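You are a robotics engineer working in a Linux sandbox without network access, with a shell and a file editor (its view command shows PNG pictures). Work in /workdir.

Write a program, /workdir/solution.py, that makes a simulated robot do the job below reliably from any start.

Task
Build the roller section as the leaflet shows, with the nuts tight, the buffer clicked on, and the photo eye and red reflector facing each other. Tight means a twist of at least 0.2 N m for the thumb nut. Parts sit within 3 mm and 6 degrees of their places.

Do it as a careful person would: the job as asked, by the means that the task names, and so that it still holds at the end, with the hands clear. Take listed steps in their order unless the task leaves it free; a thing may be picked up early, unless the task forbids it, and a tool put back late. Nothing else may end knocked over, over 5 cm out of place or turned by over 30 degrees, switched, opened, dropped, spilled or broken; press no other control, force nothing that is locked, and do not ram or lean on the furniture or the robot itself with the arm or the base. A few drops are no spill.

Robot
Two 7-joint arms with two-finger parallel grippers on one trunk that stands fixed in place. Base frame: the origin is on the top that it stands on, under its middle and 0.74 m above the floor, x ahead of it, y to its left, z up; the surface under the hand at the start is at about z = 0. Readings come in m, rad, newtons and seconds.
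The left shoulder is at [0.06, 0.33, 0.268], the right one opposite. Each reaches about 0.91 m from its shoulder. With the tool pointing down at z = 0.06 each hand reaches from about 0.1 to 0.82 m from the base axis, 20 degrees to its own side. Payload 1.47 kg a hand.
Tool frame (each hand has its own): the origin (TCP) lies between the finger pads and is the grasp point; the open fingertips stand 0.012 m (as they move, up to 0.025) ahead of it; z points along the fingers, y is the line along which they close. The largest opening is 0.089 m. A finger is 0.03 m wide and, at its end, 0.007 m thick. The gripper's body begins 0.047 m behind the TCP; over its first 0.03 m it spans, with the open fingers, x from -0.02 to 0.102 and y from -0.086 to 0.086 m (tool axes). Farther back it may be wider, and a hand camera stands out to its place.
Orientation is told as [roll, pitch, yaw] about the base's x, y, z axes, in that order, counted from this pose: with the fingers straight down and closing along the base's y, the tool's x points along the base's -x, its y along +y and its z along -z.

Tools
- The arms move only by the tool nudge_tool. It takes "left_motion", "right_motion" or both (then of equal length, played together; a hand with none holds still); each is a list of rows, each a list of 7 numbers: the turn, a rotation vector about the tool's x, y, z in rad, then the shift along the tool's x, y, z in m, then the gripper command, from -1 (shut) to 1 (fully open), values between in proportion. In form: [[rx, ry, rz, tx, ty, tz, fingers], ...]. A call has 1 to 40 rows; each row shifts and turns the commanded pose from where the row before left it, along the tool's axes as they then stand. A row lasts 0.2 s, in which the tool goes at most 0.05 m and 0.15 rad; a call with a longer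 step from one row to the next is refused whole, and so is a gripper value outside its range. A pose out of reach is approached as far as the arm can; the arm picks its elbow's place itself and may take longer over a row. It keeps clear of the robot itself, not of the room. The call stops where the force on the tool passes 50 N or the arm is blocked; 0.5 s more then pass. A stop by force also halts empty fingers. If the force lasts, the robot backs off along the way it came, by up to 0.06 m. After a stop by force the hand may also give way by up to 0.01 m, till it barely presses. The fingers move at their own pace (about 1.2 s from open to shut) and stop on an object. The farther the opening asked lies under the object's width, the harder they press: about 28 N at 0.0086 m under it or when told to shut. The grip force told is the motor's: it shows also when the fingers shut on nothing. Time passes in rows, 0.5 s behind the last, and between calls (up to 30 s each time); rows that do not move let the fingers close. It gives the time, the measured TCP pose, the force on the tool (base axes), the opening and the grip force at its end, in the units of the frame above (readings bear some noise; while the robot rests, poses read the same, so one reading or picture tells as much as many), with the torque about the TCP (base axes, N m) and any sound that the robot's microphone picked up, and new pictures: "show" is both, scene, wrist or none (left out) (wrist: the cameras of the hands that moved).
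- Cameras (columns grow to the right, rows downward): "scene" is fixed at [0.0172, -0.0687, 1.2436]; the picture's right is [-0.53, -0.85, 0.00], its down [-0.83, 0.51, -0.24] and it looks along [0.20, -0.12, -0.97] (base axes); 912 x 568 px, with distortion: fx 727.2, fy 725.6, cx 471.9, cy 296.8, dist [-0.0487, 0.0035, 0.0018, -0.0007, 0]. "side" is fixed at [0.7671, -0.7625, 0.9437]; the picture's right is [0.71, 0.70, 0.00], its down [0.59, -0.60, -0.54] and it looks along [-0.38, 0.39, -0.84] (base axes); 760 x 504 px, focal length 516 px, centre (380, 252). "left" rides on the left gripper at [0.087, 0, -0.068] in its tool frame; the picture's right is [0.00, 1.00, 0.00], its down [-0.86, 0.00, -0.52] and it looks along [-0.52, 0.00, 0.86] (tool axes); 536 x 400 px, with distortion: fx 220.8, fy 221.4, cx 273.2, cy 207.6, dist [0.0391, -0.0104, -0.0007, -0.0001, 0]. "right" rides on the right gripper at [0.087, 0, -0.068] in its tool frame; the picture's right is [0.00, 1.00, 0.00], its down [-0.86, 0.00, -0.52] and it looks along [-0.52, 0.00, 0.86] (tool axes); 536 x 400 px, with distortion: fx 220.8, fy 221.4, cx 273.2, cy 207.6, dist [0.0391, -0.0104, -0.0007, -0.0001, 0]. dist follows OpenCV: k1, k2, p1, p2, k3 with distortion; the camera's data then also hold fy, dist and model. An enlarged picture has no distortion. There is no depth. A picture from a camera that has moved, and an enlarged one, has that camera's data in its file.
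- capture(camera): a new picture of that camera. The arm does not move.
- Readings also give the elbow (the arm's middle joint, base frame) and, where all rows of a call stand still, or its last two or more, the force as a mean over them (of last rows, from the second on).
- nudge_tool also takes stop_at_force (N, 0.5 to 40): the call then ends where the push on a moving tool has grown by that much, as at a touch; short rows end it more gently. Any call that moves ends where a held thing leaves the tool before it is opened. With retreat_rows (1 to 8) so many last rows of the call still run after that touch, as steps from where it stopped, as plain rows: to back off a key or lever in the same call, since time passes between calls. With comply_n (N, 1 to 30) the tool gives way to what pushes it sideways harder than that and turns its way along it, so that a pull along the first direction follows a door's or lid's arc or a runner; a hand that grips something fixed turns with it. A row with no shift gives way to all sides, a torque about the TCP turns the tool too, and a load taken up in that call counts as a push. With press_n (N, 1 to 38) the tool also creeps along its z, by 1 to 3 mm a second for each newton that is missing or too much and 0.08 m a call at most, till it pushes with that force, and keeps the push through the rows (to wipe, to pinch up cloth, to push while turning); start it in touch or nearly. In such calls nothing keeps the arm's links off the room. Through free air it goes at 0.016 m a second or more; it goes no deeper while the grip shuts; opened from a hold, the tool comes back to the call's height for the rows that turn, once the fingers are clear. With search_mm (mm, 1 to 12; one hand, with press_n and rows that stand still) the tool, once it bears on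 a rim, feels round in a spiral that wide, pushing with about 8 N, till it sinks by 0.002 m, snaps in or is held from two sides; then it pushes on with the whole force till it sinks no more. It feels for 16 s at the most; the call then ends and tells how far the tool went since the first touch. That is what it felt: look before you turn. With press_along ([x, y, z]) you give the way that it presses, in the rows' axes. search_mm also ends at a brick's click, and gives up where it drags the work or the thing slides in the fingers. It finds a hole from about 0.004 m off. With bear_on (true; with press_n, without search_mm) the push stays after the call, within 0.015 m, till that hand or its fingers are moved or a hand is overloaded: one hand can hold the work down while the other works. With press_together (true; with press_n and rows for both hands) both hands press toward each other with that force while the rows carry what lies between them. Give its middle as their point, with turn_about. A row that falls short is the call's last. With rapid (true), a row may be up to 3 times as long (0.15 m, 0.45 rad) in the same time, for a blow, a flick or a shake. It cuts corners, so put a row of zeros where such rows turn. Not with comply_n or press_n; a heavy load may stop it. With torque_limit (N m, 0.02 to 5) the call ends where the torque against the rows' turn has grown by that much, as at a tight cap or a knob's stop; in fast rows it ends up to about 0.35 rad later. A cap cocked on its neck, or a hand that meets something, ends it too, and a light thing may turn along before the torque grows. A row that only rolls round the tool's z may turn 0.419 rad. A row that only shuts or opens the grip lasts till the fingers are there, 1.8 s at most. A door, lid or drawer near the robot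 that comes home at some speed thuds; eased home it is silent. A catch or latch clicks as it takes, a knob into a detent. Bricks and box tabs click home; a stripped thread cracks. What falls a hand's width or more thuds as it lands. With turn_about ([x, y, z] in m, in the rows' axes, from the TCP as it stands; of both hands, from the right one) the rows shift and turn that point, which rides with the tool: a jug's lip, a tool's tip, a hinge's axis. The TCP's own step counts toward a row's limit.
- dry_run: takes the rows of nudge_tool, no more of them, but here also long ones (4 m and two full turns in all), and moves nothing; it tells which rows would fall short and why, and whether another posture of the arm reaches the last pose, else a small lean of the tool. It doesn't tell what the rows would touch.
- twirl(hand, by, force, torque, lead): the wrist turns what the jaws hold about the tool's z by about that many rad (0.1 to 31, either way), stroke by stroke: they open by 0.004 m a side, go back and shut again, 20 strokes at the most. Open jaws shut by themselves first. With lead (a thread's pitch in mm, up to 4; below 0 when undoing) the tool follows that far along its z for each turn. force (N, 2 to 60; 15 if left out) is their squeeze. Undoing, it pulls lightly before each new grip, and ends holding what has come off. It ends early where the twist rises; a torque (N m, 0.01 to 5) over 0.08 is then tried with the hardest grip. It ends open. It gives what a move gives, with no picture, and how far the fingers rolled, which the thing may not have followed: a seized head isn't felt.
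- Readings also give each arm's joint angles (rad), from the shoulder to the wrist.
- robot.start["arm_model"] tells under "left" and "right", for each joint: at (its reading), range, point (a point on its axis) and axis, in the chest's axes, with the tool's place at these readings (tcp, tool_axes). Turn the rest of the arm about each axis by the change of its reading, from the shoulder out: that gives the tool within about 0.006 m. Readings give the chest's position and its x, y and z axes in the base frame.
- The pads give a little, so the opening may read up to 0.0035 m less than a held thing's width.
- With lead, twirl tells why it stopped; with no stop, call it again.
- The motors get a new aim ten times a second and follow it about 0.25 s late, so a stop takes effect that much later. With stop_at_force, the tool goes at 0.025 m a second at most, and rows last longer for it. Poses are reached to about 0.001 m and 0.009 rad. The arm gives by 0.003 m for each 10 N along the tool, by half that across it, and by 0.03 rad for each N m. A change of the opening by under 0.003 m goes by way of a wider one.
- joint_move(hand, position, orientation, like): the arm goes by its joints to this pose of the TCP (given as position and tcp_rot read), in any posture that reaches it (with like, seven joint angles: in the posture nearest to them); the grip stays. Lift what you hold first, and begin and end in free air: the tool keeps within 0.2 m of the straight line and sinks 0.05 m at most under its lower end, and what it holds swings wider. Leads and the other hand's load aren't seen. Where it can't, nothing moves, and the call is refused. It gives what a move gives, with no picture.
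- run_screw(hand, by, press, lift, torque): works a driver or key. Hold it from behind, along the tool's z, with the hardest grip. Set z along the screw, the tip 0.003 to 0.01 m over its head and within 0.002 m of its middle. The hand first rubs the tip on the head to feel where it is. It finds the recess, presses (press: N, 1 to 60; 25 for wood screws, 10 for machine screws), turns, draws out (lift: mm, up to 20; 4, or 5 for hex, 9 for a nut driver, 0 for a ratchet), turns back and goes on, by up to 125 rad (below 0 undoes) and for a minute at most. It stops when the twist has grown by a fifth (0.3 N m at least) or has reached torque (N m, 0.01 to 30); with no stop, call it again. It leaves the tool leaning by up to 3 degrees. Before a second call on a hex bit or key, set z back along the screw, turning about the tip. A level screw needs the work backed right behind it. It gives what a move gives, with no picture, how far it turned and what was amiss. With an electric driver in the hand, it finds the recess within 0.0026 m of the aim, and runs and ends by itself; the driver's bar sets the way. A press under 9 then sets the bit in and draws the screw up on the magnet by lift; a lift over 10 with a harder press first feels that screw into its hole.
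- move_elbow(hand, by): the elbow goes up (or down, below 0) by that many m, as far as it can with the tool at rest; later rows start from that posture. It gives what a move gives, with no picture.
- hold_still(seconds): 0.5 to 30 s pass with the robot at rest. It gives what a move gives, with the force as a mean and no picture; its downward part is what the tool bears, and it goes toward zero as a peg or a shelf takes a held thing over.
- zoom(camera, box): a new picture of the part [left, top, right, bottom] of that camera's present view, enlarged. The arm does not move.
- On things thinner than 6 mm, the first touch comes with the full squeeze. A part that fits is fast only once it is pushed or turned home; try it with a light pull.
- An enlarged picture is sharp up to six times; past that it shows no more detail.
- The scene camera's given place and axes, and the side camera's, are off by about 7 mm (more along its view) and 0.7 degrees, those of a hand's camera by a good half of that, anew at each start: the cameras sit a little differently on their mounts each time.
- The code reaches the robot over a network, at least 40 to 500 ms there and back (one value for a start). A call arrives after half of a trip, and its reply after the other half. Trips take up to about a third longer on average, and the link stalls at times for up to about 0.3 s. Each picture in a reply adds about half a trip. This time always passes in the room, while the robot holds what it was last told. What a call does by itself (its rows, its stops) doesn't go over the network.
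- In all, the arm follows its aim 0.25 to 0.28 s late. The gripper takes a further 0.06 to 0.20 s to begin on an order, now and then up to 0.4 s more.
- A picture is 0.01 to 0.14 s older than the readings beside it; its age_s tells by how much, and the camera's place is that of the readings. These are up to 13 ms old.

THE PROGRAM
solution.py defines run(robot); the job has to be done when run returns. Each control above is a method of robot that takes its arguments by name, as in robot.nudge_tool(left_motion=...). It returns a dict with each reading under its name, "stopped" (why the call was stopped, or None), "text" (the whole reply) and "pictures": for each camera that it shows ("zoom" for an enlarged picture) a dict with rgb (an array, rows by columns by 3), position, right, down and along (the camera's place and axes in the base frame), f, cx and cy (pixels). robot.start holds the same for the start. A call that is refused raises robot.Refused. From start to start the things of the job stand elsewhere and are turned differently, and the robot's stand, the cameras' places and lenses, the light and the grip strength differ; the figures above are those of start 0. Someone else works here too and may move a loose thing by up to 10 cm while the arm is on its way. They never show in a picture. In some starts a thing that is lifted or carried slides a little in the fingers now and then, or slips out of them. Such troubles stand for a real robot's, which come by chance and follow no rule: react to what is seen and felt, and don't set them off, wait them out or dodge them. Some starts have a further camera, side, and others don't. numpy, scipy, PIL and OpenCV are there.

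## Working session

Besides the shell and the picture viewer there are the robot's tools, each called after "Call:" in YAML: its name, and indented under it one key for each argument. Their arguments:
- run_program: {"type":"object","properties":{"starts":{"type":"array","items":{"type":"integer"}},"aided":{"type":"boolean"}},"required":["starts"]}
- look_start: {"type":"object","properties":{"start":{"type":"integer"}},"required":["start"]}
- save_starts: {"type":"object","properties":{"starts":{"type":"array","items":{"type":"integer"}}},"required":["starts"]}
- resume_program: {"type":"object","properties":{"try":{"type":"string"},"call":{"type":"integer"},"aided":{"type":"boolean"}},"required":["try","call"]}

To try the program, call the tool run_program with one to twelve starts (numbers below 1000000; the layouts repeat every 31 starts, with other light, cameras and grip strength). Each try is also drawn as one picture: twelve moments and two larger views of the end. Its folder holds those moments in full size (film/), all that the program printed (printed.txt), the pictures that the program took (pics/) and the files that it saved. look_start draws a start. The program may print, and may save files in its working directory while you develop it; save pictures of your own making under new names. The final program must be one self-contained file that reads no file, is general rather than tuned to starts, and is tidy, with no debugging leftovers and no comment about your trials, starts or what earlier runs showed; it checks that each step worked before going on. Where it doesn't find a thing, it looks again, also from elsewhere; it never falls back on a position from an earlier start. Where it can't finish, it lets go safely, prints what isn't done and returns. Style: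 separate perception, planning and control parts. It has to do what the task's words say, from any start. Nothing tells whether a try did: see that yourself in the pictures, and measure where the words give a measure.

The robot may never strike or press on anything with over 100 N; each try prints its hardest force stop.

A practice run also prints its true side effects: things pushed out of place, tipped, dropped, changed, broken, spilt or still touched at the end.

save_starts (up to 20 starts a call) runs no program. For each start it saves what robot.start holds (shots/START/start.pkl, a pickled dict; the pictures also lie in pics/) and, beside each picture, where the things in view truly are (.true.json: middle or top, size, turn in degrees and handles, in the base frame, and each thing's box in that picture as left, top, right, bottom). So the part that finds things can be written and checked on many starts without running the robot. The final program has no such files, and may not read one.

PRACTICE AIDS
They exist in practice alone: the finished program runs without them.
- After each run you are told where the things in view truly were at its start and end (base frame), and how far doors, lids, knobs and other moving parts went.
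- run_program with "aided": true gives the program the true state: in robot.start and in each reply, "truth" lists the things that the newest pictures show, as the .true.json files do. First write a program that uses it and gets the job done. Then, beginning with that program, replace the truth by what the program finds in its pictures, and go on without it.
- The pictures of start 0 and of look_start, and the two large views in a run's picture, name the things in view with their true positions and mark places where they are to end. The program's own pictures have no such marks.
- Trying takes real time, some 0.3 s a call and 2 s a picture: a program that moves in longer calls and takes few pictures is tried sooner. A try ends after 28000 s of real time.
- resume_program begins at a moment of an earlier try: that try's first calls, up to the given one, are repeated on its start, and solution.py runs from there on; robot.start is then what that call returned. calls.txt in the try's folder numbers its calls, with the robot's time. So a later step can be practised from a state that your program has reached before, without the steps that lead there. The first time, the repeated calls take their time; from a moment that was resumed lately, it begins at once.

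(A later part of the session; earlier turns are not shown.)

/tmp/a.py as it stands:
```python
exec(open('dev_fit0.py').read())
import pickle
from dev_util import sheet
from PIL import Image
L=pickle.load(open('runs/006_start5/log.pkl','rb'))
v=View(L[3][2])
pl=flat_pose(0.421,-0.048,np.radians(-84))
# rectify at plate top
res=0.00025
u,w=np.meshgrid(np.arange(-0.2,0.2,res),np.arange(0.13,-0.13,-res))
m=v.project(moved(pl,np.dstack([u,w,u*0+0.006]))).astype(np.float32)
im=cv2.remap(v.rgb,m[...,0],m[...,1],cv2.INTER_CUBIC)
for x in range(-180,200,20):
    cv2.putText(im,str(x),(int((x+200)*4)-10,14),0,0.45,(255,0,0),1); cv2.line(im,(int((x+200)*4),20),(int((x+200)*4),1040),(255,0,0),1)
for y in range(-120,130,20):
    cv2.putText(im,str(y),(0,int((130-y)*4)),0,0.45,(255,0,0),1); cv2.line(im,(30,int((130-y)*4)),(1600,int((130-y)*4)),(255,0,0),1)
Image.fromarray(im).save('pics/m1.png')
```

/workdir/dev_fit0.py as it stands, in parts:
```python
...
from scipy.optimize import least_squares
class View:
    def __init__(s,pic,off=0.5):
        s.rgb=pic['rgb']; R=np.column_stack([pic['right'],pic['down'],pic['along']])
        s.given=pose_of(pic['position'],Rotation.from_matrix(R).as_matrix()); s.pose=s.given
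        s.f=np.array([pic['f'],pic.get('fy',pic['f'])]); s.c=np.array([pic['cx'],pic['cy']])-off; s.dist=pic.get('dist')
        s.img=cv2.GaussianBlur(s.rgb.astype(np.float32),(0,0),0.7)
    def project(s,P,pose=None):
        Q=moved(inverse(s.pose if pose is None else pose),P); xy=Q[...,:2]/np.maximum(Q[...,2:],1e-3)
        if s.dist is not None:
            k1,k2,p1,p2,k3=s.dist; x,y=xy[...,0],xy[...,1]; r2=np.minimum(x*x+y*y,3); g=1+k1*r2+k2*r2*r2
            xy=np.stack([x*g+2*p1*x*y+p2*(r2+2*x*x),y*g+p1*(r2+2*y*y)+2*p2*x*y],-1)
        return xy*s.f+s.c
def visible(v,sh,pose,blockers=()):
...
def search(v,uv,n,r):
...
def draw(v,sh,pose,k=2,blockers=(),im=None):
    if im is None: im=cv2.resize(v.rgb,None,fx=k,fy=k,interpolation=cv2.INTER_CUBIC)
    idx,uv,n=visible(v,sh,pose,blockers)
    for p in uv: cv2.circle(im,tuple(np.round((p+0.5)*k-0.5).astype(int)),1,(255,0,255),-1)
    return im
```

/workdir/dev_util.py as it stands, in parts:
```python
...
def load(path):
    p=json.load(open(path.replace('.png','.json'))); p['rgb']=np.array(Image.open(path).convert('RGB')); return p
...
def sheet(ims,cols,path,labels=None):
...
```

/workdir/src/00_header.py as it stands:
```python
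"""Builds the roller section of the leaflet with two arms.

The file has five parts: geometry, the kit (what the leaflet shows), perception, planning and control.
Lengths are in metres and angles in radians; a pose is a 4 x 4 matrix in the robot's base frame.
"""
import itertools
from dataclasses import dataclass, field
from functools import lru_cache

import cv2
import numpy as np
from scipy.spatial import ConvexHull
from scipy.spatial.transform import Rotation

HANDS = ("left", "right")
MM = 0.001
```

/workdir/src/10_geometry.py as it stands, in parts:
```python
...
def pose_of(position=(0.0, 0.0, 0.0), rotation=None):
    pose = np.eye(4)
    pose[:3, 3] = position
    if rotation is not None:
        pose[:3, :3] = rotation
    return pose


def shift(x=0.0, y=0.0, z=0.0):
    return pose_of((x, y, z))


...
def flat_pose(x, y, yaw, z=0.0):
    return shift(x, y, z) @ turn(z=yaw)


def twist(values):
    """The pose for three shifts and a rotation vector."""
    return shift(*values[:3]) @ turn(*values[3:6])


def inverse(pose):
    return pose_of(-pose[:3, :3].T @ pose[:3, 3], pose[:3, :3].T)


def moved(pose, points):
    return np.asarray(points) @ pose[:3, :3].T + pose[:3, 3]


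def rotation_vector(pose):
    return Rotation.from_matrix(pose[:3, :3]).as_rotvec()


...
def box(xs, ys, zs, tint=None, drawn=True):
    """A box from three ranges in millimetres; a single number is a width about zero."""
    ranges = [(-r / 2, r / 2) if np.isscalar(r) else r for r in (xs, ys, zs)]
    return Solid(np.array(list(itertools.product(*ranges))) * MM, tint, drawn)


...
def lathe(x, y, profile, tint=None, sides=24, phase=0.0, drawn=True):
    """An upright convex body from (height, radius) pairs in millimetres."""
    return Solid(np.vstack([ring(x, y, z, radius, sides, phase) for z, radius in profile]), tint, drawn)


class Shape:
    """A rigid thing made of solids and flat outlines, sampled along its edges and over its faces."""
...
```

View /workdir/pics/m1.png

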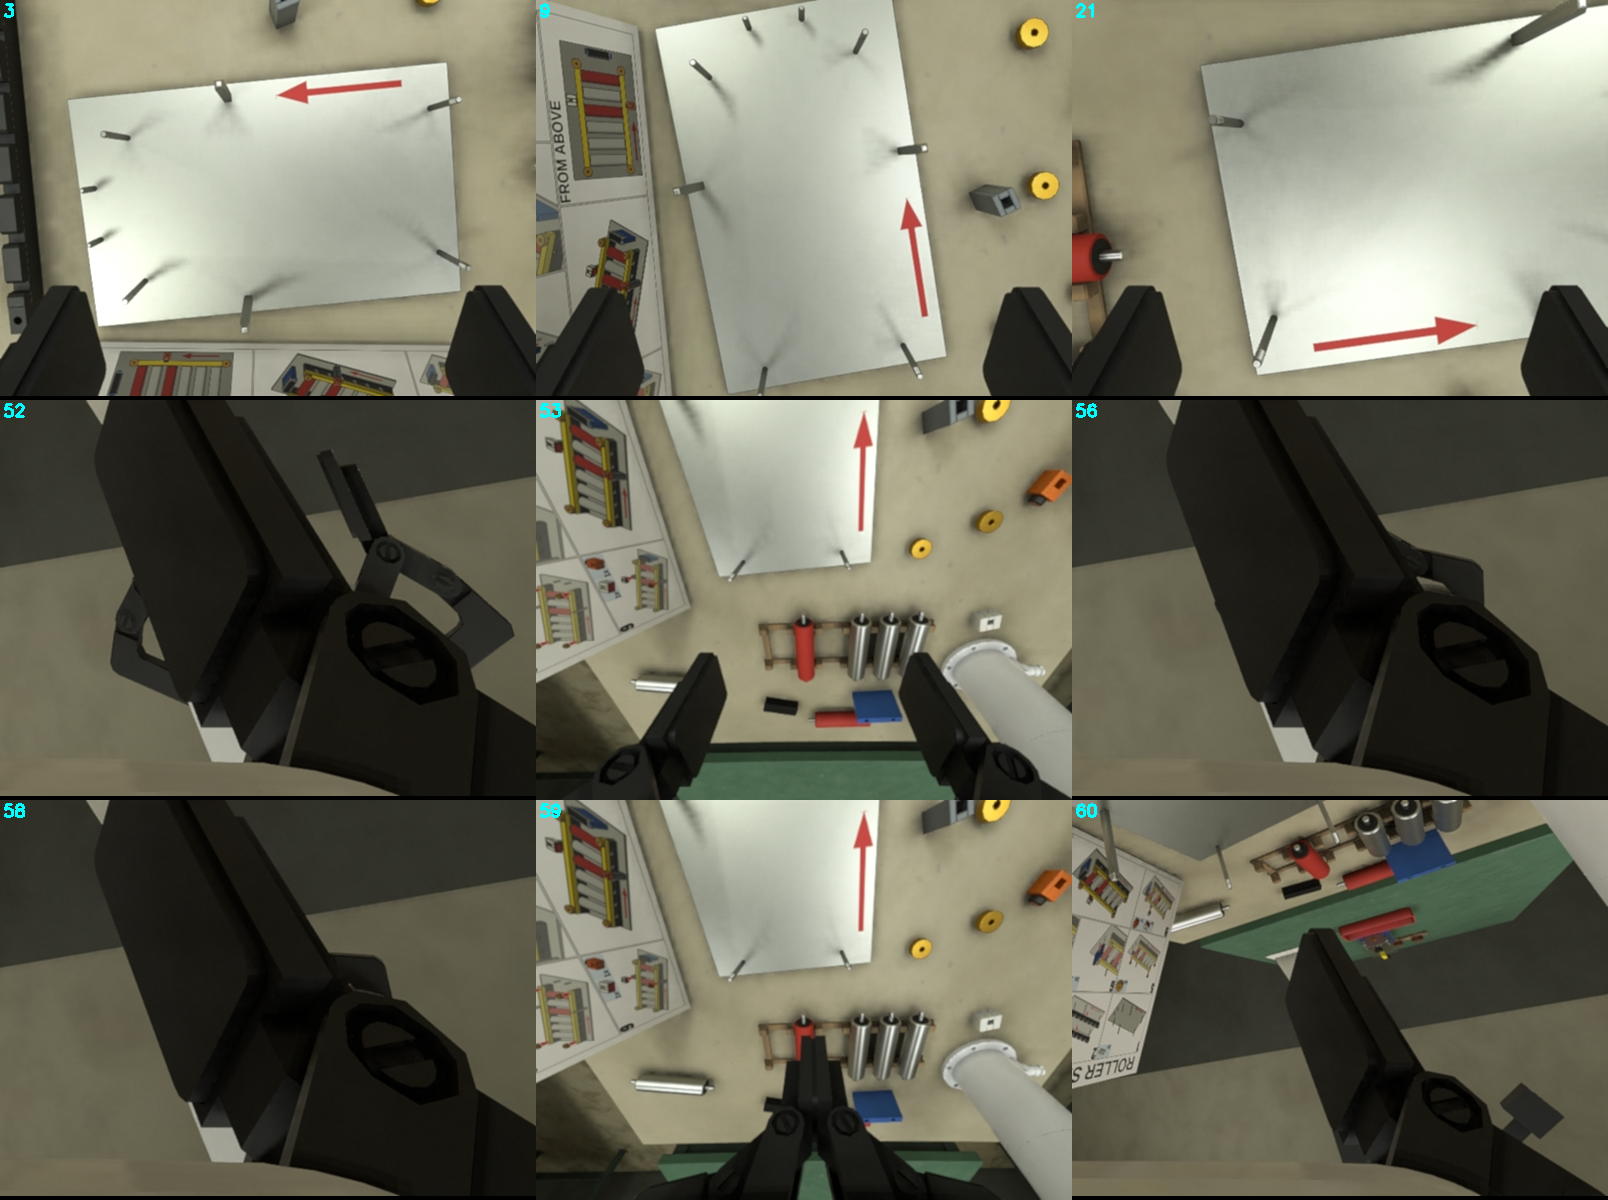

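```bash
cd /workdir; printf '#!/bin/sh\ncd /workdir; OPENBLAS_NUM_THREADS=1 PYTHONPATH=/workdir:$PYTHONPATH exec python3 "$@"\n' > py; chmod +x py; rm pics/m1.png; ./py /tmp/a.py
```

```text
(no output)
```

View /workdir/pics/m1.png

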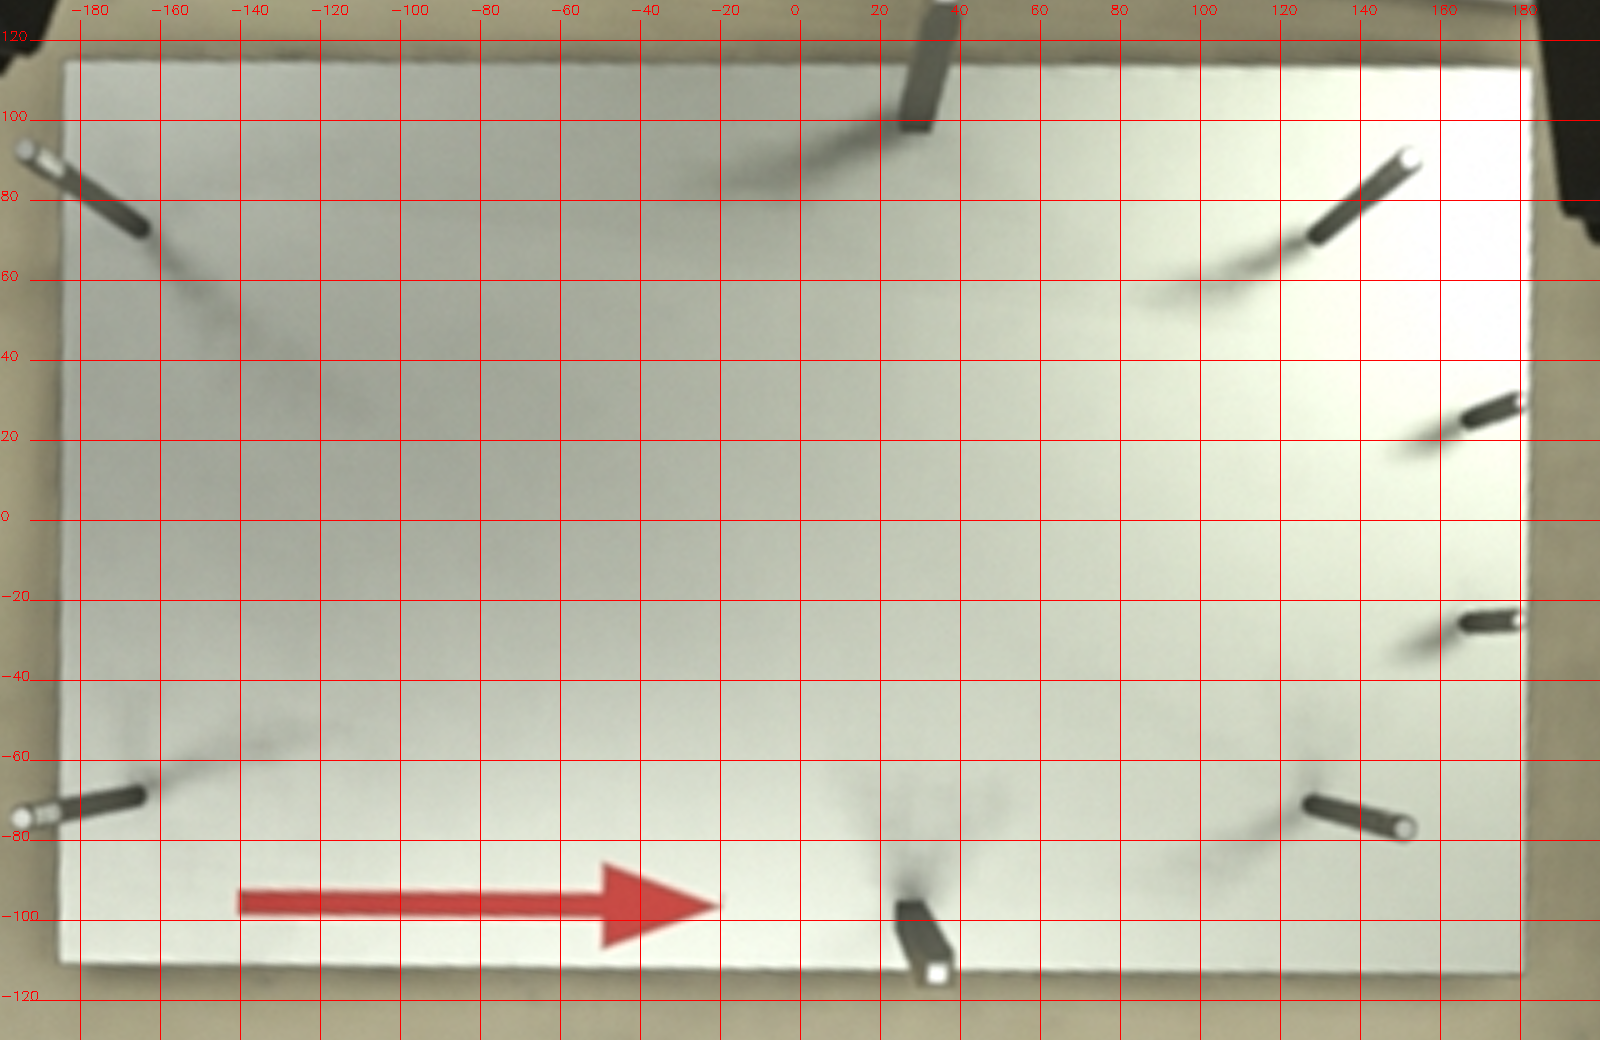

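```bash
cd /workdir; cat > /tmp/a.py <<'E'
exec(open('dev_fit0.py').read())
import pickle,sys
from dev_util import sheet
np.set_printoptions(precision=2,suppress=True,linewidth=180)
L=pickle.load(open('runs/006_start5/log.pkl','rb'))[:52]
R0=np.diag([-1.,1,-1])
mode=sys.argv[1]
V=[View(e[2]) for e in L]
MOUNT=pose_of([0.087,0,-0.0677],np.column_stack([[0,1,0],[-0.856,0,-0.517],[-0.517,0,0.856]]))
for v,e in zip(V,L):
    v.h=0 if e[0]=='left' else 1
    v.tool=pose_of(e[1][e[0]+'_position'],Rotation.from_euler('xyz',e[1][e[0]+'_tcp_rot']).as_matrix()@R0)
    rel=inverse(v.tool@MOUNT)@v.given
    if mode=='cam' and v.dist is None and v.h==0: print(rel[:3,3]*1000, rotation_vector(rel)*1000, (v.given[:3,3]-(v.tool@MOUNT)[:3,3])*1000)
    if mode=='tool': v.given=v.tool@MOUNT
    v.c0=v.c.copy();v.f0=v.f.copy()
up=np.array([0,0,1.])
slab=Shape([box(363,224,(0,6))],step=0.008)
arrow=Shape([box(1,1,(0,1),drawn=False)],[(np.array([[-139,-100,6],[-49,-100,6],[-49,-107,6],[-19,-96.5,6],[-49,-86,6],[-49,-93,6],[-139,-93,6]])*MM,up)],step=0.004)
stud=Shape([lathe(0,0,[(6,3),(71,3),(72,2)])],step=0.003)
pin=Shape([lathe(0,0,[(6,3),(32,3),(37,1.5)])],step=0.003)
post=Shape([lathe(0,0,[(6,5.66),(85,5.66),(91,2.8)],sides=4,phase=np.pi/4)],step=0.003)
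fingers=(Shape([box(36,(40,90),(-60,16)),box(36,(-90,-40),(-60,16))]))
comp=[(slab,0,0),(arrow,0,0)]+[(stud,u,w) for u in(-162,128) for w in(-70,70)]+[(post,29,w) for w in(-98.5,98.5)]+[(pin,166.5,w) for w in(-25,25)]
n0=6+12+5
x=np.zeros(n0+3*len(comp))
sig=np.array([.01,.01,.003,.003,.003,.02]+[.005]*3+[.01]*3+[.005]*3+[.01]*3+[1,1,1,1,0.01]+[1e-6]*3+[0.003]*3*(len(comp)-1))
def setcam(v,x):
    v.pose=v.given@twist(x[6+6*v.h:12+6*v.h])
    v.c=v.c0+(x[18:20] if v.dist is None else x[20:22]); v.f=v.f0*(1+x[22])
def poses(x):
    pl=flat_pose(0.421,-0.048,np.radians(-84))@twist(x[:6])
    return [pl@shift(u*MM,w*MM,0)@shift(*x[n0+3*i:n0+3*i+3]) for i,(s,u,w) in enumerate(comp)]
for it,r in enumerate([10,8,5,3,2,2,2]):
    P=poses(x); obs=[]
    for v in V:
        setcam(v,x); pts=[];cid=[];N=[];T=[]
        for i,(s,u,w) in enumerate(comp):
            if it<2 and i>1: continue
            idx,uv,n=visible(v,s,P[i],[(fingers,v.tool)])
            if i==0: k=s.edge_points[idx,2]>0.0055; idx,uv,n=idx[k],uv[k],n[k]
            d,g=search(v,uv,n,r); k=g>3
            pts.append(s.edge_points[idx][k]);cid.append(np.full(k.sum(),i));N.append(n[k]);T.append(((uv*n).sum(1)+d)[k])
        obs.append([np.concatenate(a) for a in (pts,cid,N,T)])
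    def res(x,parts=False):
        P=np.array(poses(x)); out=[]
        for v,(p,c,n,t) in zip(V,obs):
            setcam(v,x); W=np.einsum('nij,nj->ni',P[c,:3,:3],p)+P[c,:3,3]
            out.append((v.project(W)*n).sum(1)-t)
        return out if parts else np.concatenate(out)
    for k in range(3):
        e=res(x); J=np.column_stack([(res(x+np.eye(len(x))[j]*sig[j]*0.01)-e)/0.01 for j in range(len(x))])
        w=1/(1+(e/max(0.4,r/4))**2)
        x=x+sig*np.linalg.solve(J.T@(J*w[:,None])+np.eye(len(x)),-J.T@(w*e)-x/sig)
print('med',np.median(np.abs(e)),'per view',np.array([np.median(np.abs(a)) for a in res(x,True)])[1::2])
print('plate',x[:6]*1000,'cams',x[6:12]*1000,x[12:18]*1000,'c',x[18:22],x[22]*1000)
print(np.array([(u+x[n0+3*i]*1000,w+x[n0+3*i+1]*1000,x[n0+3*i+2]*1000) for i,(s,u,w) in enumerate(comp)]).T)
pickle.dump(x,open('/tmp/x_%s.pkl'%mode,'wb'))
P=poses(x); ims=[]
for v in (V[19],V[21],V[45],V[31]):
    im=None; setcam(v,x)
    for i,(s,u,w) in enumerate(comp): im=draw(v,s,P[i],1.7,[(fingers,v.tool)],im)
    ims.append(im)
sheet(ims,2,'pics/m1.png')
E
./py /tmp/a.py tool; ./py /tmp/a.py cam
```

```text
med 0.3204493306625409 per view [0.5  0.42 0.5  0.4  0.3  0.32 0.35 0.35 0.4  0.38 0.37 0.38 0.41 0.41 0.45 0.44 0.43 0.38 0.38 0.37 0.33 0.39 0.44 0.47 0.41 0.46]
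plate [ 0.31 -0.59  3.44  0.71 -1.2  -7.41] cams [-2.36  2.03 -0.75  3.34  4.09  1.2 ] [ 1.11  2.62 -7.44 -1.32 -2.07  0.  ] c [0.13 1.93 0.11 0.97] 2.6417176620838294
[[  -0.      2.22 -162.45 -162.32  129.03  129.09   29.4    29.57  167.17  167.28]
 [   0.      0.01  -70.26   70.62  -70.47   70.24  -98.63   98.44  -25.3    24.96]
 [  -0.      1.15    1.46    1.14    1.19    1.63   -0.56   -1.      1.17    1.46]]
[ 1.3   0.62 -0.44] [0.22 0.28 0.18] [0.3 1.3 0.7]
[ 1.07 -0.44  0.36] [-0.2  0.2 -0.1] [-0.41  1.07 -0.4 ]
[ 0.61 -0.52 -0.16] [-0.7   0.    0.81] [-0.18  0.78 -0.14]
[1.33 0.56 0.25] [-0.76  0.56  0.71] [-0.39  1.41 -0.05]
[0.66 1.43 0.13] [-0.6   0.53  0.48] [-0.55  1.49  0.  ]
[-0.26  1.54  0.  ] [-0.58 -0.44  0.73] [-0.84  1.31  0.15]
[-1.03  1.2   0.31] [-0.13 -1.14 -0.53] [-1.17  1.08 -0.27]
[-0.89 -0.13  0.06] [ 0.99 -1.06 -0.23] [-0.53  0.73 -0.09]
[-0.72 -0.43 -0.65] [0.73 0.29 0.31] [-0.72  0.71  0.34]
[-0.39 -0.38 -0.53] [ 1.42  0.15 -0.34] [-0.38  0.65  0.14]
[-1.07  1.13  0.4 ] [-0.29  0.   -0.75] [-1.12  1.13 -0.24]
[1.09 1.6  0.25] [-1.19 -0.33 -1.35] [-0.98  1.68 -0.1 ]
[ 0.93 -0.41 -0.03] [0.69 1.56 0.39] [-0.41  0.93 -0.  ]
med 0.41763569621993213 per view [0.59 0.68 0.5  0.46 0.42 0.56 0.62 0.52 0.53 0.42 0.53 0.5  0.68 0.61 0.5  0.75 0.49 0.53 0.55 0.57 0.64 0.38 0.52 0.45 0.4  0.62]
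plate [ 0.14 -1.1   2.47  1.72 -0.93 -5.7 ] cams [-2.36  0.75  1.44  4.53  3.06 -0.13] [ 0.14  1.28 -4.36 -0.31  0.2  -0.77] c [0.   0.95 0.03 0.48] -3.8052128236334717
[[  -0.      2.06 -163.27 -163.13  129.08  129.52   28.79   29.3   167.57  167.79]
 [  -0.     -0.13  -70.35   71.12  -70.74   70.61  -98.71   98.84  -25.31   25.13]
 [   0.      0.87   -0.      0.27    0.04    0.27   -0.83   -3.51    0.12   -0.21]]
```

View /workdir/pics/m1.png

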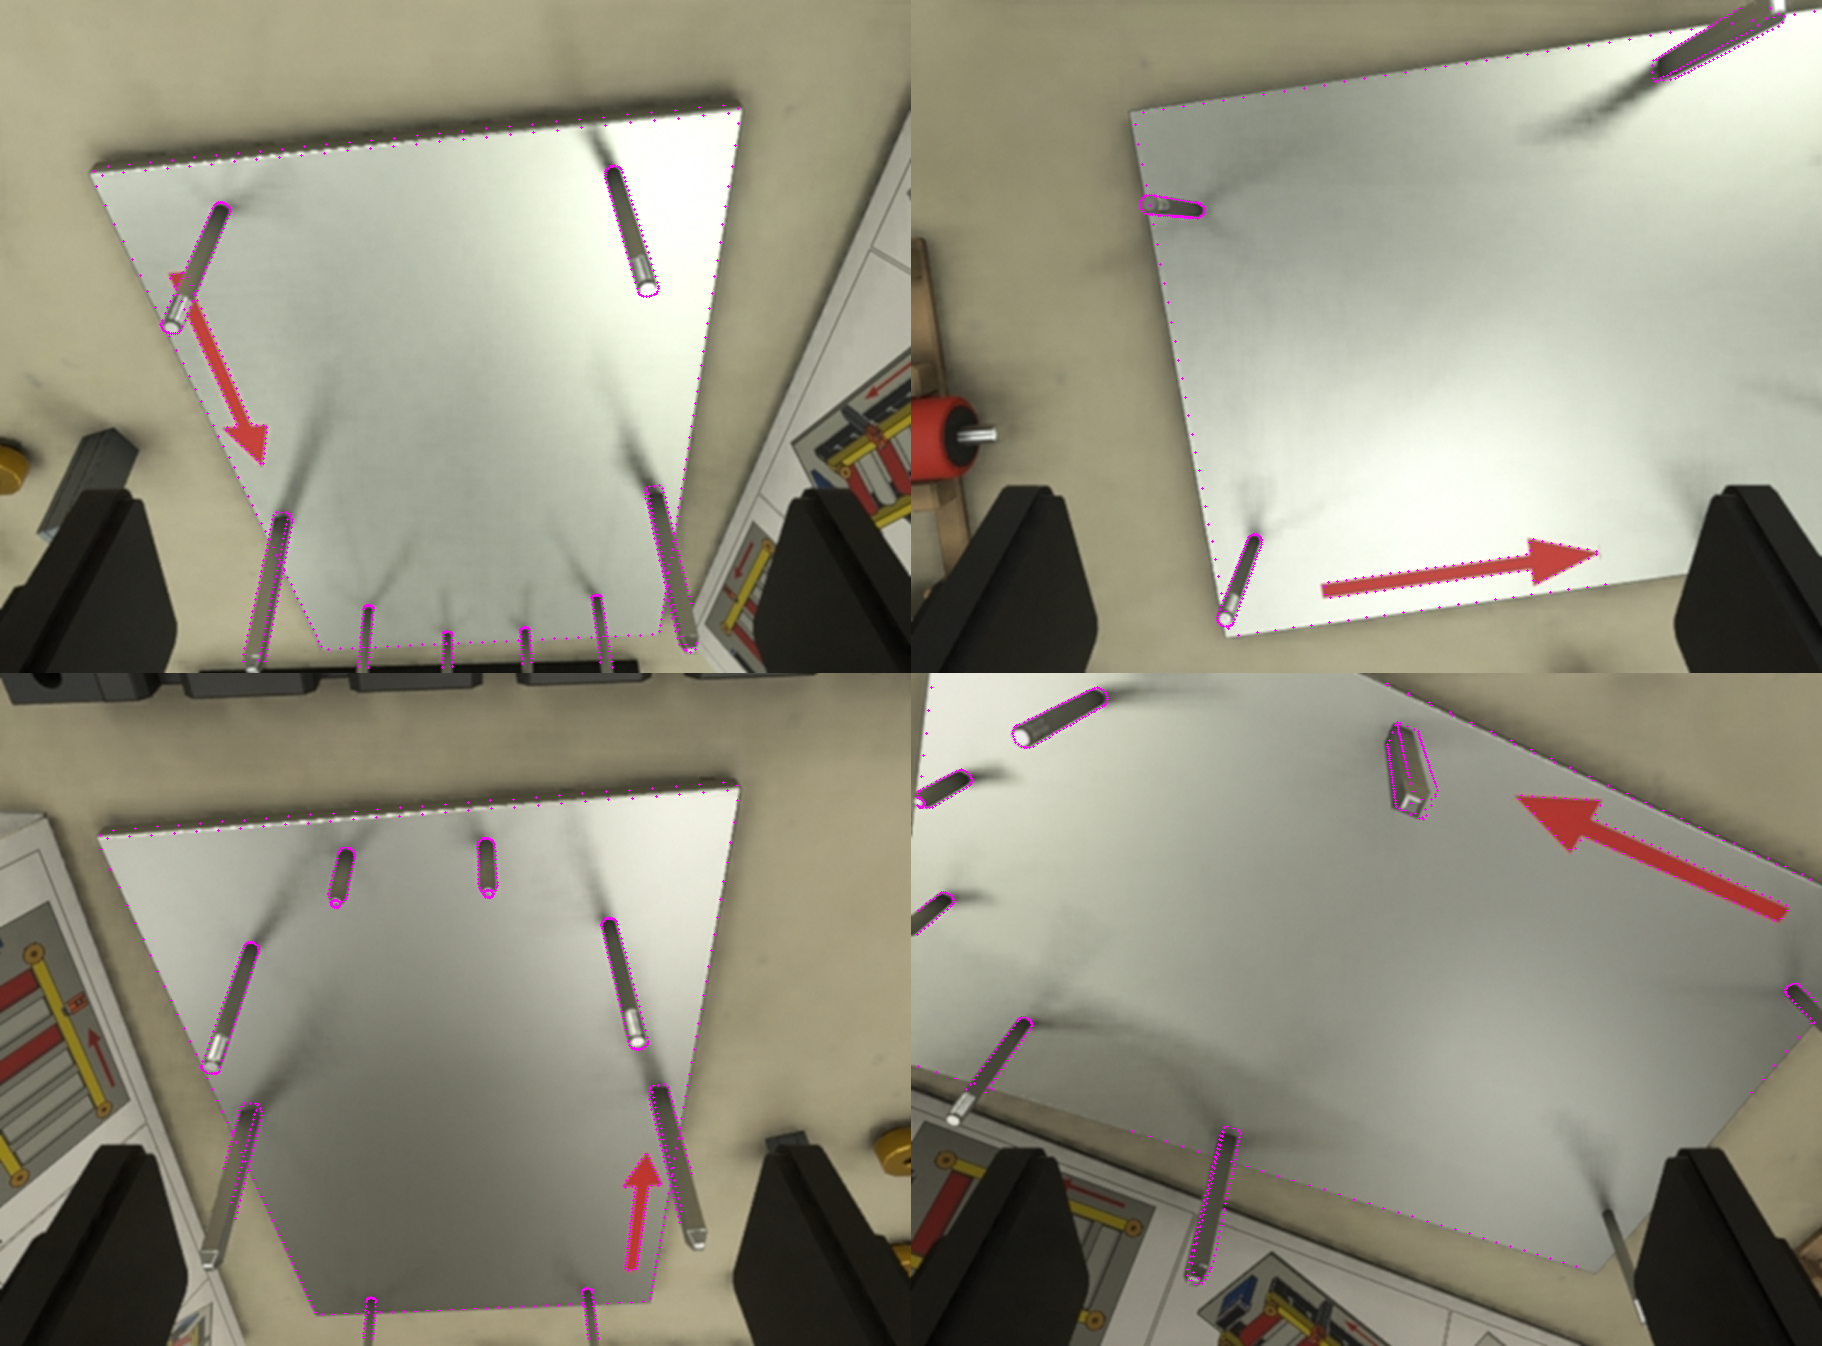

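```bash
cd /workdir; cat > /tmp/a.py <<'E'
exec(open('dev_fit0.py').read())
import pickle,sys
from dev_util import sheet
np.set_printoptions(precision=2,suppress=True,linewidth=180)
L=pickle.load(open('runs/006_start5/log.pkl','rb'))[:52]
R0=np.diag([-1.,1,-1])
V=[View(e[2]) for e in L]
MOUNT=pose_of([0.087,0,-0.0677],Rotation.from_matrix(np.column_stack([[0,1,0],[-0.856,0,-0.517],[-0.517,0,0.856]])).as_matrix())
x0=pickle.load(open('/tmp/x_tool.pkl','rb'))
for i,(v,e) in enumerate(zip(V,L)):
    v.h=0 if e[0]=='left' else 1; v.k=i//2
    v.tool=pose_of(e[1][e[0]+'_position'],Rotation.from_euler('xyz',e[1][e[0]+'_tcp_rot']).as_matrix()@R0)
    v.base=v.tool@MOUNT@twist(x0[6+6*v.h:12+6*v.h])
    v.c0=v.c.copy();v.f0=v.f.copy()
up=np.array([0,0,1.]);Z=8
slab=Shape([box(363,224,(0,Z))],step=0.008)
arrow=Shape([box(1,1,(0,1),drawn=False)],[(np.array([[-137,-99.5,Z],[-47,-99.5,Z],[-47,-107,Z],[-17,-96.5,Z],[-47,-86,Z],[-47,-93.5,Z],[-137,-93.5,Z]])*MM,up)],step=0.004)
stud=Shape([lathe(0,0,[(Z,3),(75,3),(76,2)])],step=0.003)
pin=Shape([lathe(0,0,[(Z,3),(34,3),(39,1.5)])],step=0.003)
post=Shape([lathe(0,0,[(Z,5.66),(85,5.66),(91,2.8)],sides=4,phase=np.pi/4)],step=0.003)
fingers=(Shape([box(36,(40,90),(-60,16)),box(36,(-90,-40),(-60,16))]))
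comp=[(slab,0,0),(arrow,0,0)]+[(stud,u,w) for u in(-162,128.5) for w in(-70,70)]+[(post,29,w) for w in(-98.5,98.5)]+[(pin,166.5,w) for w in(-25,25)]
n0=8; n1=n0+3*len(comp)
x=np.zeros(n1+6*26); x[1]=1.9;x[3]=1
sig=np.array([3,3,3,3,.01,.01,.01,.01]+[1e-6]*3+[0.003]*3*(len(comp)-1)+[0.004,0.004,0.004,0.01,0.01,0.01]*26)
if len(sys.argv)>1: sig[4:8]=1e-6
PL=flat_pose(0.4213,-0.0483,np.radians(-84)-0.007)
def setcam(v,x):
    v.pose=v.base@twist(x[n1+6*v.k:n1+6*v.k+6]); z=v.dist is None
    v.c=v.c0+(x[0:2] if z else x[2:4]); v.f=v.f0*(1+(x[4:6] if z else x[6:8]))
def poses(x): return [PL@shift(u*MM,w*MM,0)@shift(*x[n0+3*i:n0+3*i+3]) for i,(s,u,w) in enumerate(comp)]
for it,r in enumerate([6,4,3,3,2,2,2,2]):
    P=poses(x); obs=[]
    for v in V:
        setcam(v,x); pts=[];cid=[];N=[];T=[]
        for i,(s,u,w) in enumerate(comp):
            idx,uv,n=visible(v,s,P[i],[(fingers,v.tool)])
            if i==0: k=s.edge_points[idx,2]>0.0075; idx,uv,n=idx[k],uv[k],n[k]
            d,g=search(v,uv,n,r); k=g>3
            pts.append(s.edge_points[idx][k]);cid.append(np.full(k.sum(),i));N.append(n[k]);T.append(((uv*n).sum(1)+d)[k])
        obs.append([np.concatenate(a) for a in (pts,cid,N,T)])
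    def res(x,j):
        P=np.array(poses(x)); v=V[j]; p,c,n,t=obs[j]
        setcam(v,x); W=np.einsum('nij,nj->ni',P[c,:3,:3],p)+P[c,:3,3]
        return (v.project(W)*n).sum(1)-t
    for k in range(2):
        A=np.eye(len(x)); b=-x/sig
        for j,v in enumerate(V):
            cols=list(range(n1))+list(range(n1+6*v.k,n1+6*v.k+6))
            e=res(x,j); J=np.column_stack([(res(x+np.eye(len(x))[c]*sig[c]*0.01,j)-e)/0.01 for c in cols]); w=3/(1+(e/max(0.4,r/4))**2)
            A[np.ix_(cols,cols)]+=J.T@(J*w[:,None]); b[cols]-=J.T@(w*e)
        x=x+sig*np.linalg.solve(A,b)
print('per view',np.array([np.median(np.abs(res(x,j))) for j in range(52)])[1::2])
print('c',x[:4],'f',x[4:8]*1000)
print(np.array([(u+x[n0+3*i]*1000,w+x[n0+3*i+1]*1000,x[n0+3*i+2]*1000) for i,(s,u,w) in enumerate(comp)]).T)
for v in V: setcam(v,x)
from scipy.optimize import least_squares
for name in('tool','given'):
    def f(y):
        out=[]
        for v in V[1::2]:
            a=(v.tool@MOUNT if name=='tool' else v.given)@twist(y[6+6*v.h:12+6*v.h]); b=twist(y[:6])@v.pose
            c=moved(inverse(v.pose),[0.421,-0.048,0.03])
            out+=[*(moved(a,c)-moved(b,c))*1000,*(rotation_vector(a@inverse(b))*200)]
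        return np.array(out)
    s=least_squares(f,np.zeros(18)); e=f(s.x).reshape(-1,6)
    print(name,s.x*1000,'\nrms',np.sqrt((e**2).mean(0))); print(e[:,:3].T)
E
./py /tmp/a.py
```

```text
per view [0.32 0.3  0.36 0.26 0.25 0.23 0.26 0.29 0.32 0.31 0.27 0.25 0.28 0.29 0.29 0.31 0.26 0.31 0.29 0.3  0.26 0.32 0.31 0.3  0.32 0.3 ]
c [0.22 6.2  0.16 3.11] f [20.64 20.27 20.48 19.07]
[[  -0.      0.31 -162.66 -162.57  129.18  129.31   29.44   29.67  167.36  167.43]
 [  -0.      0.05  -70.3    70.74  -70.54   70.34  -98.76   98.46  -25.27   25.04]
 [  -0.      1.3     1.18    0.85    1.16    1.38    1.46    1.04    0.95    1.14]]
tool [ -0.89  -0.05   0.47  -1.38  -0.06   0.11  -2.24   2.96  -7.28  -3.45   3.74   0.64   0.43   3.4  -13.97  -8.11  -0.17  -0.13] 
rms [0.26 0.39 1.2  0.41 0.35 0.12]
[[ 0.04 -0.23 -0.69  0.26  0.28 -0.12  0.11 -0.29 -0.04 -0.07  0.09 -0.1   0.08  0.52 -0.34 -0.42 -0.16  0.27  0.07  0.36  0.05 -0.04  0.09 -0.06  0.36  0.01]
 [-0.13  0.25  0.91 -0.34  0.01  0.08 -0.01 -0.3  -0.35  0.44 -0.45 -0.35 -0.34 -0.38  0.61 -0.67 -0.   -0.03  0.18  0.25 -0.19  0.38 -0.52  0.54 -0.03  0.43]
 [-0.8  -0.37  2.33 -0.5  -0.66 -0.74 -0.52 -0.49 -1.24  1.67  2.52 -0.78 -0.57 -0.01 -0.24  2.42 -0.98 -0.71 -0.82 -0.55 -0.65 -1.06  1.46  2.3  -0.53 -0.5 ]]
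given [ -1.37  -0.06  -1.86  -0.66  -0.05   0.84  -2.46   1.86  -5.12  -3.47   3.83  -0.     0.42   2.41 -12.17  -8.16   0.1   -0.35] 
rms [0.45 0.86 1.21 0.41 0.31 0.09]
[[ 0.88 -1.   -0.2   0.29  0.08  0.2   0.36 -0.13 -0.37 -0.08  0.25 -0.34 -1.06  0.76 -0.37 -0.09  0.29  0.32  0.4   0.55 -0.24 -0.13 -0.01  0.16  0.03 -0.57]
 [ 0.83  0.96  1.07  0.83  0.59  0.89  1.41  1.25  0.17  0.47  0.57  0.64  0.79 -0.79 -0.56 -1.22 -0.98 -0.56 -0.6  -0.96 -1.37 -0.3  -1.03 -0.67 -0.4  -1.01]
 [-0.19 -0.64  2.26 -0.47 -0.52 -0.45 -0.62 -0.66 -1.11  1.42  2.36 -0.71 -0.49 -0.41 -0.42  2.77 -1.   -0.75 -0.64 -0.7  -0.54 -1.03  1.57  2.42 -0.79 -0.66]]
```

```bash
cd /workdir; python3 - <<'E'
s=open('dev_fit0.py').read()
s=s.replace("s.img=cv2.GaussianBlur(s.rgb.astype(np.float32),(0,0),0.7)","s.img=cv2.GaussianBlur(((s.rgb/255.)**GAMMA*255).astype(np.float32),(0,0),0.6)")
s=s.replace("class View:","import os\nGAMMA=float(os.environ.get('G',1))\nclass View:")
open('dev_fit0.py','w').write(s)
E
G=2.2 ./py /tmp/a.py fix; G=1 ./py /tmp/a.py fix | head -5
```

```text
per view [0.26 0.22 0.25 0.18 0.17 0.13 0.19 0.21 0.25 0.23 0.29 0.19 0.24 0.25 0.24 0.21 0.19 0.25 0.24 0.22 0.2  0.23 0.3  0.23 0.25 0.24]
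c [-0.19  1.91 -0.05  0.96] f [ 0.  0. -0. -0.]
[[  -0.      0.29 -162.59 -162.58  129.11  129.32   29.46   29.64  167.41  167.56]
 [  -0.     -0.06  -70.27   70.65  -70.52   70.39  -98.67   98.5   -25.27   25.07]
 [   0.      1.31   -0.82    0.72    0.45    0.83    0.89    0.01    0.43    0.49]]
tool [-0.91 -0.27  1.51 -0.93 -0.32  0.55 -2.63  1.97 -0.4   3.01  3.86  0.07  0.32  2.18 -6.94 -2.14 -0.87 -0.8 ] 
rms [0.2  0.31 0.42 0.37 0.31 0.1 ]
[[-0.38 -0.01 -0.23  0.09  0.32 -0.2  -0.07 -0.21 -0.03 -0.1   0.13 -0.08  0.27  0.09 -0.24 -0.04 -0.36  0.26 -0.03  0.21  0.15 -0.03  0.04 -0.07  0.36  0.15]
 [-0.06  0.23  0.57 -0.42  0.08  0.15 -0.11 -0.26 -0.09 -0.3  -0.37 -0.27 -0.38 -0.33  0.6  -0.35  0.18 -0.16 -0.04  0.21 -0.18  0.16  0.22  0.68 -0.16  0.38]
 [-0.34  0.22  0.54  0.24 -0.25 -0.42 -0.1   0.09 -0.94  0.47  0.6  -0.31  0.07  0.13  0.2   0.75 -0.49 -0.27 -0.31 -0.1  -0.16 -0.66  0.47  0.66 -0.06 -0.  ]]
given [-1.39 -0.28 -0.82 -0.21 -0.31  1.28 -2.85  0.87  1.76  2.99  3.94 -0.58  0.32  1.2  -5.15 -2.19 -0.61 -1.02] 
rms [0.33 0.82 0.42 0.34 0.26 0.08]
[[ 0.46 -0.78  0.25  0.12  0.13  0.12  0.18 -0.05 -0.36 -0.11  0.3  -0.32 -0.86  0.33 -0.27  0.29  0.09  0.31  0.3   0.4  -0.13 -0.12 -0.06  0.15  0.04 -0.43]
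 [ 0.9   0.94  0.74  0.75  0.65  0.97  1.3   1.28  0.43 -0.27  0.65  0.72  0.75 -0.74 -0.57 -0.9  -0.8  -0.69 -0.82 -1.   -1.36 -0.53 -0.29 -0.53 -0.53 -1.05]
 [ 0.27 -0.06  0.47  0.26 -0.11 -0.13 -0.2  -0.08 -0.81  0.22  0.44 -0.24  0.16 -0.26  0.03  1.09 -0.52 -0.31 -0.13 -0.25 -0.06 -0.63  0.57  0.78 -0.32 -0.17]]
per view [0.36 0.31 0.34 0.27 0.26 0.24 0.27 0.29 0.3  0.29 0.26 0.26 0.32 0.33 0.33 0.3  0.27 0.33 0.31 0.29 0.26 0.29 0.34 0.32 0.33 0.34]
c [-0.02  2.22  0.04  1.13] f [ 0.  0.  0. -0.]
[[  -0.      0.34 -162.38 -162.48  129.08  129.32   29.44   29.67  167.36  167.51]
 [  -0.      0.02  -70.2    70.7   -70.46   70.34  -98.63   98.47  -25.27   25.05]
 [   0.      1.18   -1.82    1.43    1.44    1.48    1.02    0.29    0.43    0.68]]
```

```bash
cd /workdir; cat > /tmp/b.py <<'E'
exec(open('dev_fit0.py').read())
import pickle,sys
np.set_printoptions(precision=2,suppress=True,linewidth=180)
L=pickle.load(open('runs/006_start5/log.pkl','rb'))[:52]
R0=np.diag([-1.,1,-1]); mode=sys.argv[1]
V=[View(e[2]) for e in L]
MOUNT=pose_of([0.087,0,-0.0677],Rotation.from_matrix(np.column_stack([[0,1,0],[-0.856,0,-0.517],[-0.517,0,0.856]])).as_matrix())
x0=pickle.load(open('/tmp/x_tool.pkl','rb'))
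for i,(v,e) in enumerate(zip(V,L)):
    v.h=0 if e[0]=='left' else 1; v.k=i//2
    v.tool=pose_of(e[1][e[0]+'_position'],Rotation.from_euler('xyz',e[1][e[0]+'_tcp_rot']).as_matrix()@R0)
    v.base=v.tool@MOUNT if mode=='tool' else v.given
    v.c0=v.c.copy();v.f0=v.f.copy()
up=np.array([0,0,1.]);Z=8
stud=Shape([lathe(0,0,[(Z,3),(75,3),(76,2)])],step=0.003)
pin=Shape([lathe(0,0,[(Z,3),(34,3),(39,1.5)])],step=0.003)
post=Shape([lathe(0,0,[(Z,5.66),(85,5.66),(91,2.8)],sides=4,phase=np.pi/4)],step=0.003)
slab=Shape([box(363,224,(0,Z))],step=0.008)
arrow=Shape([box(1,1,(0,1),drawn=False)],[(np.array([[-137,-99.5,Z],[-47,-99.5,Z],[-47,-107,Z],[-17,-96.5,Z],[-47,-86,Z],[-47,-93.5,Z],[-137,-93.5,Z]])*MM,up)],step=0.004)
fingers=(Shape([box(36,(40,90),(-60,16)),box(36,(-90,-40),(-60,16))]))
comp=[(slab,0,0),(arrow,0,0)]+[(stud,u,w) for u in(-162,128.5) for w in(-70,70)]+[(post,29,w) for w in(-98.5,98.5)]+[(pin,166.5,w) for w in(-25,25)]
NC=16; n0=6+2*NC+2
x=np.zeros(n0+3*len(comp)); x[6:12]=x0[6:12]; x[6+NC:12+NC]=x0[12:18]; x[13]=x[13+NC]=1
cs=[.005]*3+[.01]*3+[2,2,.01,.01]+[.001]*6
sig=np.array([.01,.01,.003,.003,.003,.02]+cs*2+[0.01,0.01]+[1e-6]*3+[0.003]*3*(len(comp)-1))
PL=flat_pose(0.4213,-0.0483,np.radians(-84)-0.007)
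def setcam(v,x):
    y=x[6+NC*v.h:6+NC*v.h+NC]
    v.pose=twist(y[10:16])@v.base@twist(y[:6])
    v.c=v.c0+y[6:8]*v.f0[0]/220.8; v.f=v.f0*(1+y[8:10])
def poses(x):
    P=[PL@twist(x[:6])@shift(u*MM,w*MM,0)@shift(*x[n0+3*i:n0+3*i+3]) for i,(s,u,w) in enumerate(comp)]
    P[0]=P[0]@np.diag([1+x[n0-2],1+x[n0-1],1,1]); return P
for it,r in enumerate([6,4,3,3,2,2,2]):
    P=poses(x); obs=[]
    for v in V:
        setcam(v,x); pts=[];cid=[];N=[];T=[]
        for i,(s,u,w) in enumerate(comp):
            idx,uv,n=visible(v,s,P[i],[(fingers,v.tool)])
            if i==0: k=s.edge_points[idx,2]>0.0075; idx,uv,n=idx[k],uv[k],n[k]
            d,g=search(v,uv,n,r); k=g>3
            pts.append(s.edge_points[idx][k]);cid.append(np.full(k.sum(),i));N.append(n[k]);T.append(((uv*n).sum(1)+d)[k])
        obs.append([np.concatenate(a) for a in (pts,cid,N,T)])
    def res(x,parts=False):
        P=np.array(poses(x)); out=[]
        for v,(p,c,n,t) in zip(V,obs):
            setcam(v,x); W=np.einsum('nij,nj->ni',P[c,:3,:3],p)+P[c,:3,3]
            out.append((v.project(W)*n).sum(1)-t)
        return out if parts else np.concatenate(out)
    for k in range(2):
        e=res(x); J=np.column_stack([(res(x+np.eye(len(x))[j]*sig[j]*0.01)-e)/0.01 for j in range(len(x))])
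        w=1/(1+(e/max(0.4,r/4))**2)
        x=x+sig*np.linalg.solve(J.T@(J*w[:,None])+np.eye(len(x)),-J.T@(w*e)-x/sig)
print('med',np.median(np.abs(e)),'per view',np.array([np.median(np.abs(a)) for a in res(x,True)])[1::2])
print('plate',x[:6]*1000,'size',363*(1+x[n0-2]),224*(1+x[n0-1]))
for h in (0,1):
    y=x[6+NC*h:6+NC*h+NC]; print('mount',y[:6]*1000,'c',y[6:8],'f',y[8:10]*1000,'base',y[10:]*1000)
print(np.array([(u+x[n0+3*i]*1000,w+x[n0+3*i+1]*1000,x[n0+3*i+2]*1000) for i,(s,u,w) in enumerate(comp)]).T)
pickle.dump(x,open('/tmp/y_%s.pkl'%mode,'wb'))
E
G=2.2 ./py /tmp/b.py tool & G=2.2 ./py /tmp/b.py cam > /tmp/o2; wait; cat /tmp/o2
```

```text
med 0.26004246787027796 per view [0.35 0.27 0.36 0.26 0.25 0.19 0.23 0.27 0.28 0.32 0.42 0.32 0.3  0.4  0.37 0.36 0.39 0.23 0.29 0.25 0.25 0.28 0.33 0.35 0.3  0.35]
plate [ 0.02 -0.84  1.2   0.89 -0.35 -0.52] size 361.7860361915617 222.64544382140826
mount [-2.57  2.04  0.49  3.16  3.16  0.47] c [-0.25  1.06] f [3.93 4.24] base [ 0.07  0.37  0.12  0.02 -0.   -0.71]
mount [ 0.83  2.52 -6.36 -1.04 -0.89  0.69] c [0.2  0.85] f [3.81 4.33] base [-0.07 -0.37 -0.25  0.01  0.16  0.71]
[[  -0.      0.47 -162.01 -161.86  128.53  128.59   29.3    29.43  166.58  166.7 ]
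 [  -0.      0.41  -70.     70.35  -70.18   70.05  -98.17   98.08  -25.13   24.96]
 [  -0.      1.21   -1.39    0.07    0.3     1.      0.7    -0.63    0.78    0.93]]
med 0.2331211225339871 per view [0.28 0.23 0.3  0.23 0.25 0.18 0.25 0.23 0.24 0.27 0.34 0.25 0.33 0.24 0.23 0.38 0.18 0.25 0.23 0.22 0.23 0.22 0.29 0.35 0.23 0.27]
plate [-0.41 -1.4   0.87  0.99  0.28 -0.16] size 362.076919056375 222.77083936754312
mount [-2.71  1.11  0.57  4.1   4.38  1.36] c [0.02 0.51] f [2.54 2.94] base [ 0.09 -1.19 -0.16 -0.    0.38  0.42]
mount [ 0.66  1.45 -5.77 -1.8  -1.26 -0.01] c [0.03 0.74] f [2.38 2.63] base [-0.08  1.18  0.06 -0.04 -0.23 -0.42]
[[  -0.      0.41 -161.99 -161.94  128.54  128.79   29.25   29.48  166.69  166.85]
 [  -0.      0.41  -69.95   70.41  -70.24   70.14  -98.18   98.2   -25.16   24.98]
 [  -0.      1.31   -1.95    0.66    0.68    0.96    0.88   -0.52    0.64    0.5 ]]
```

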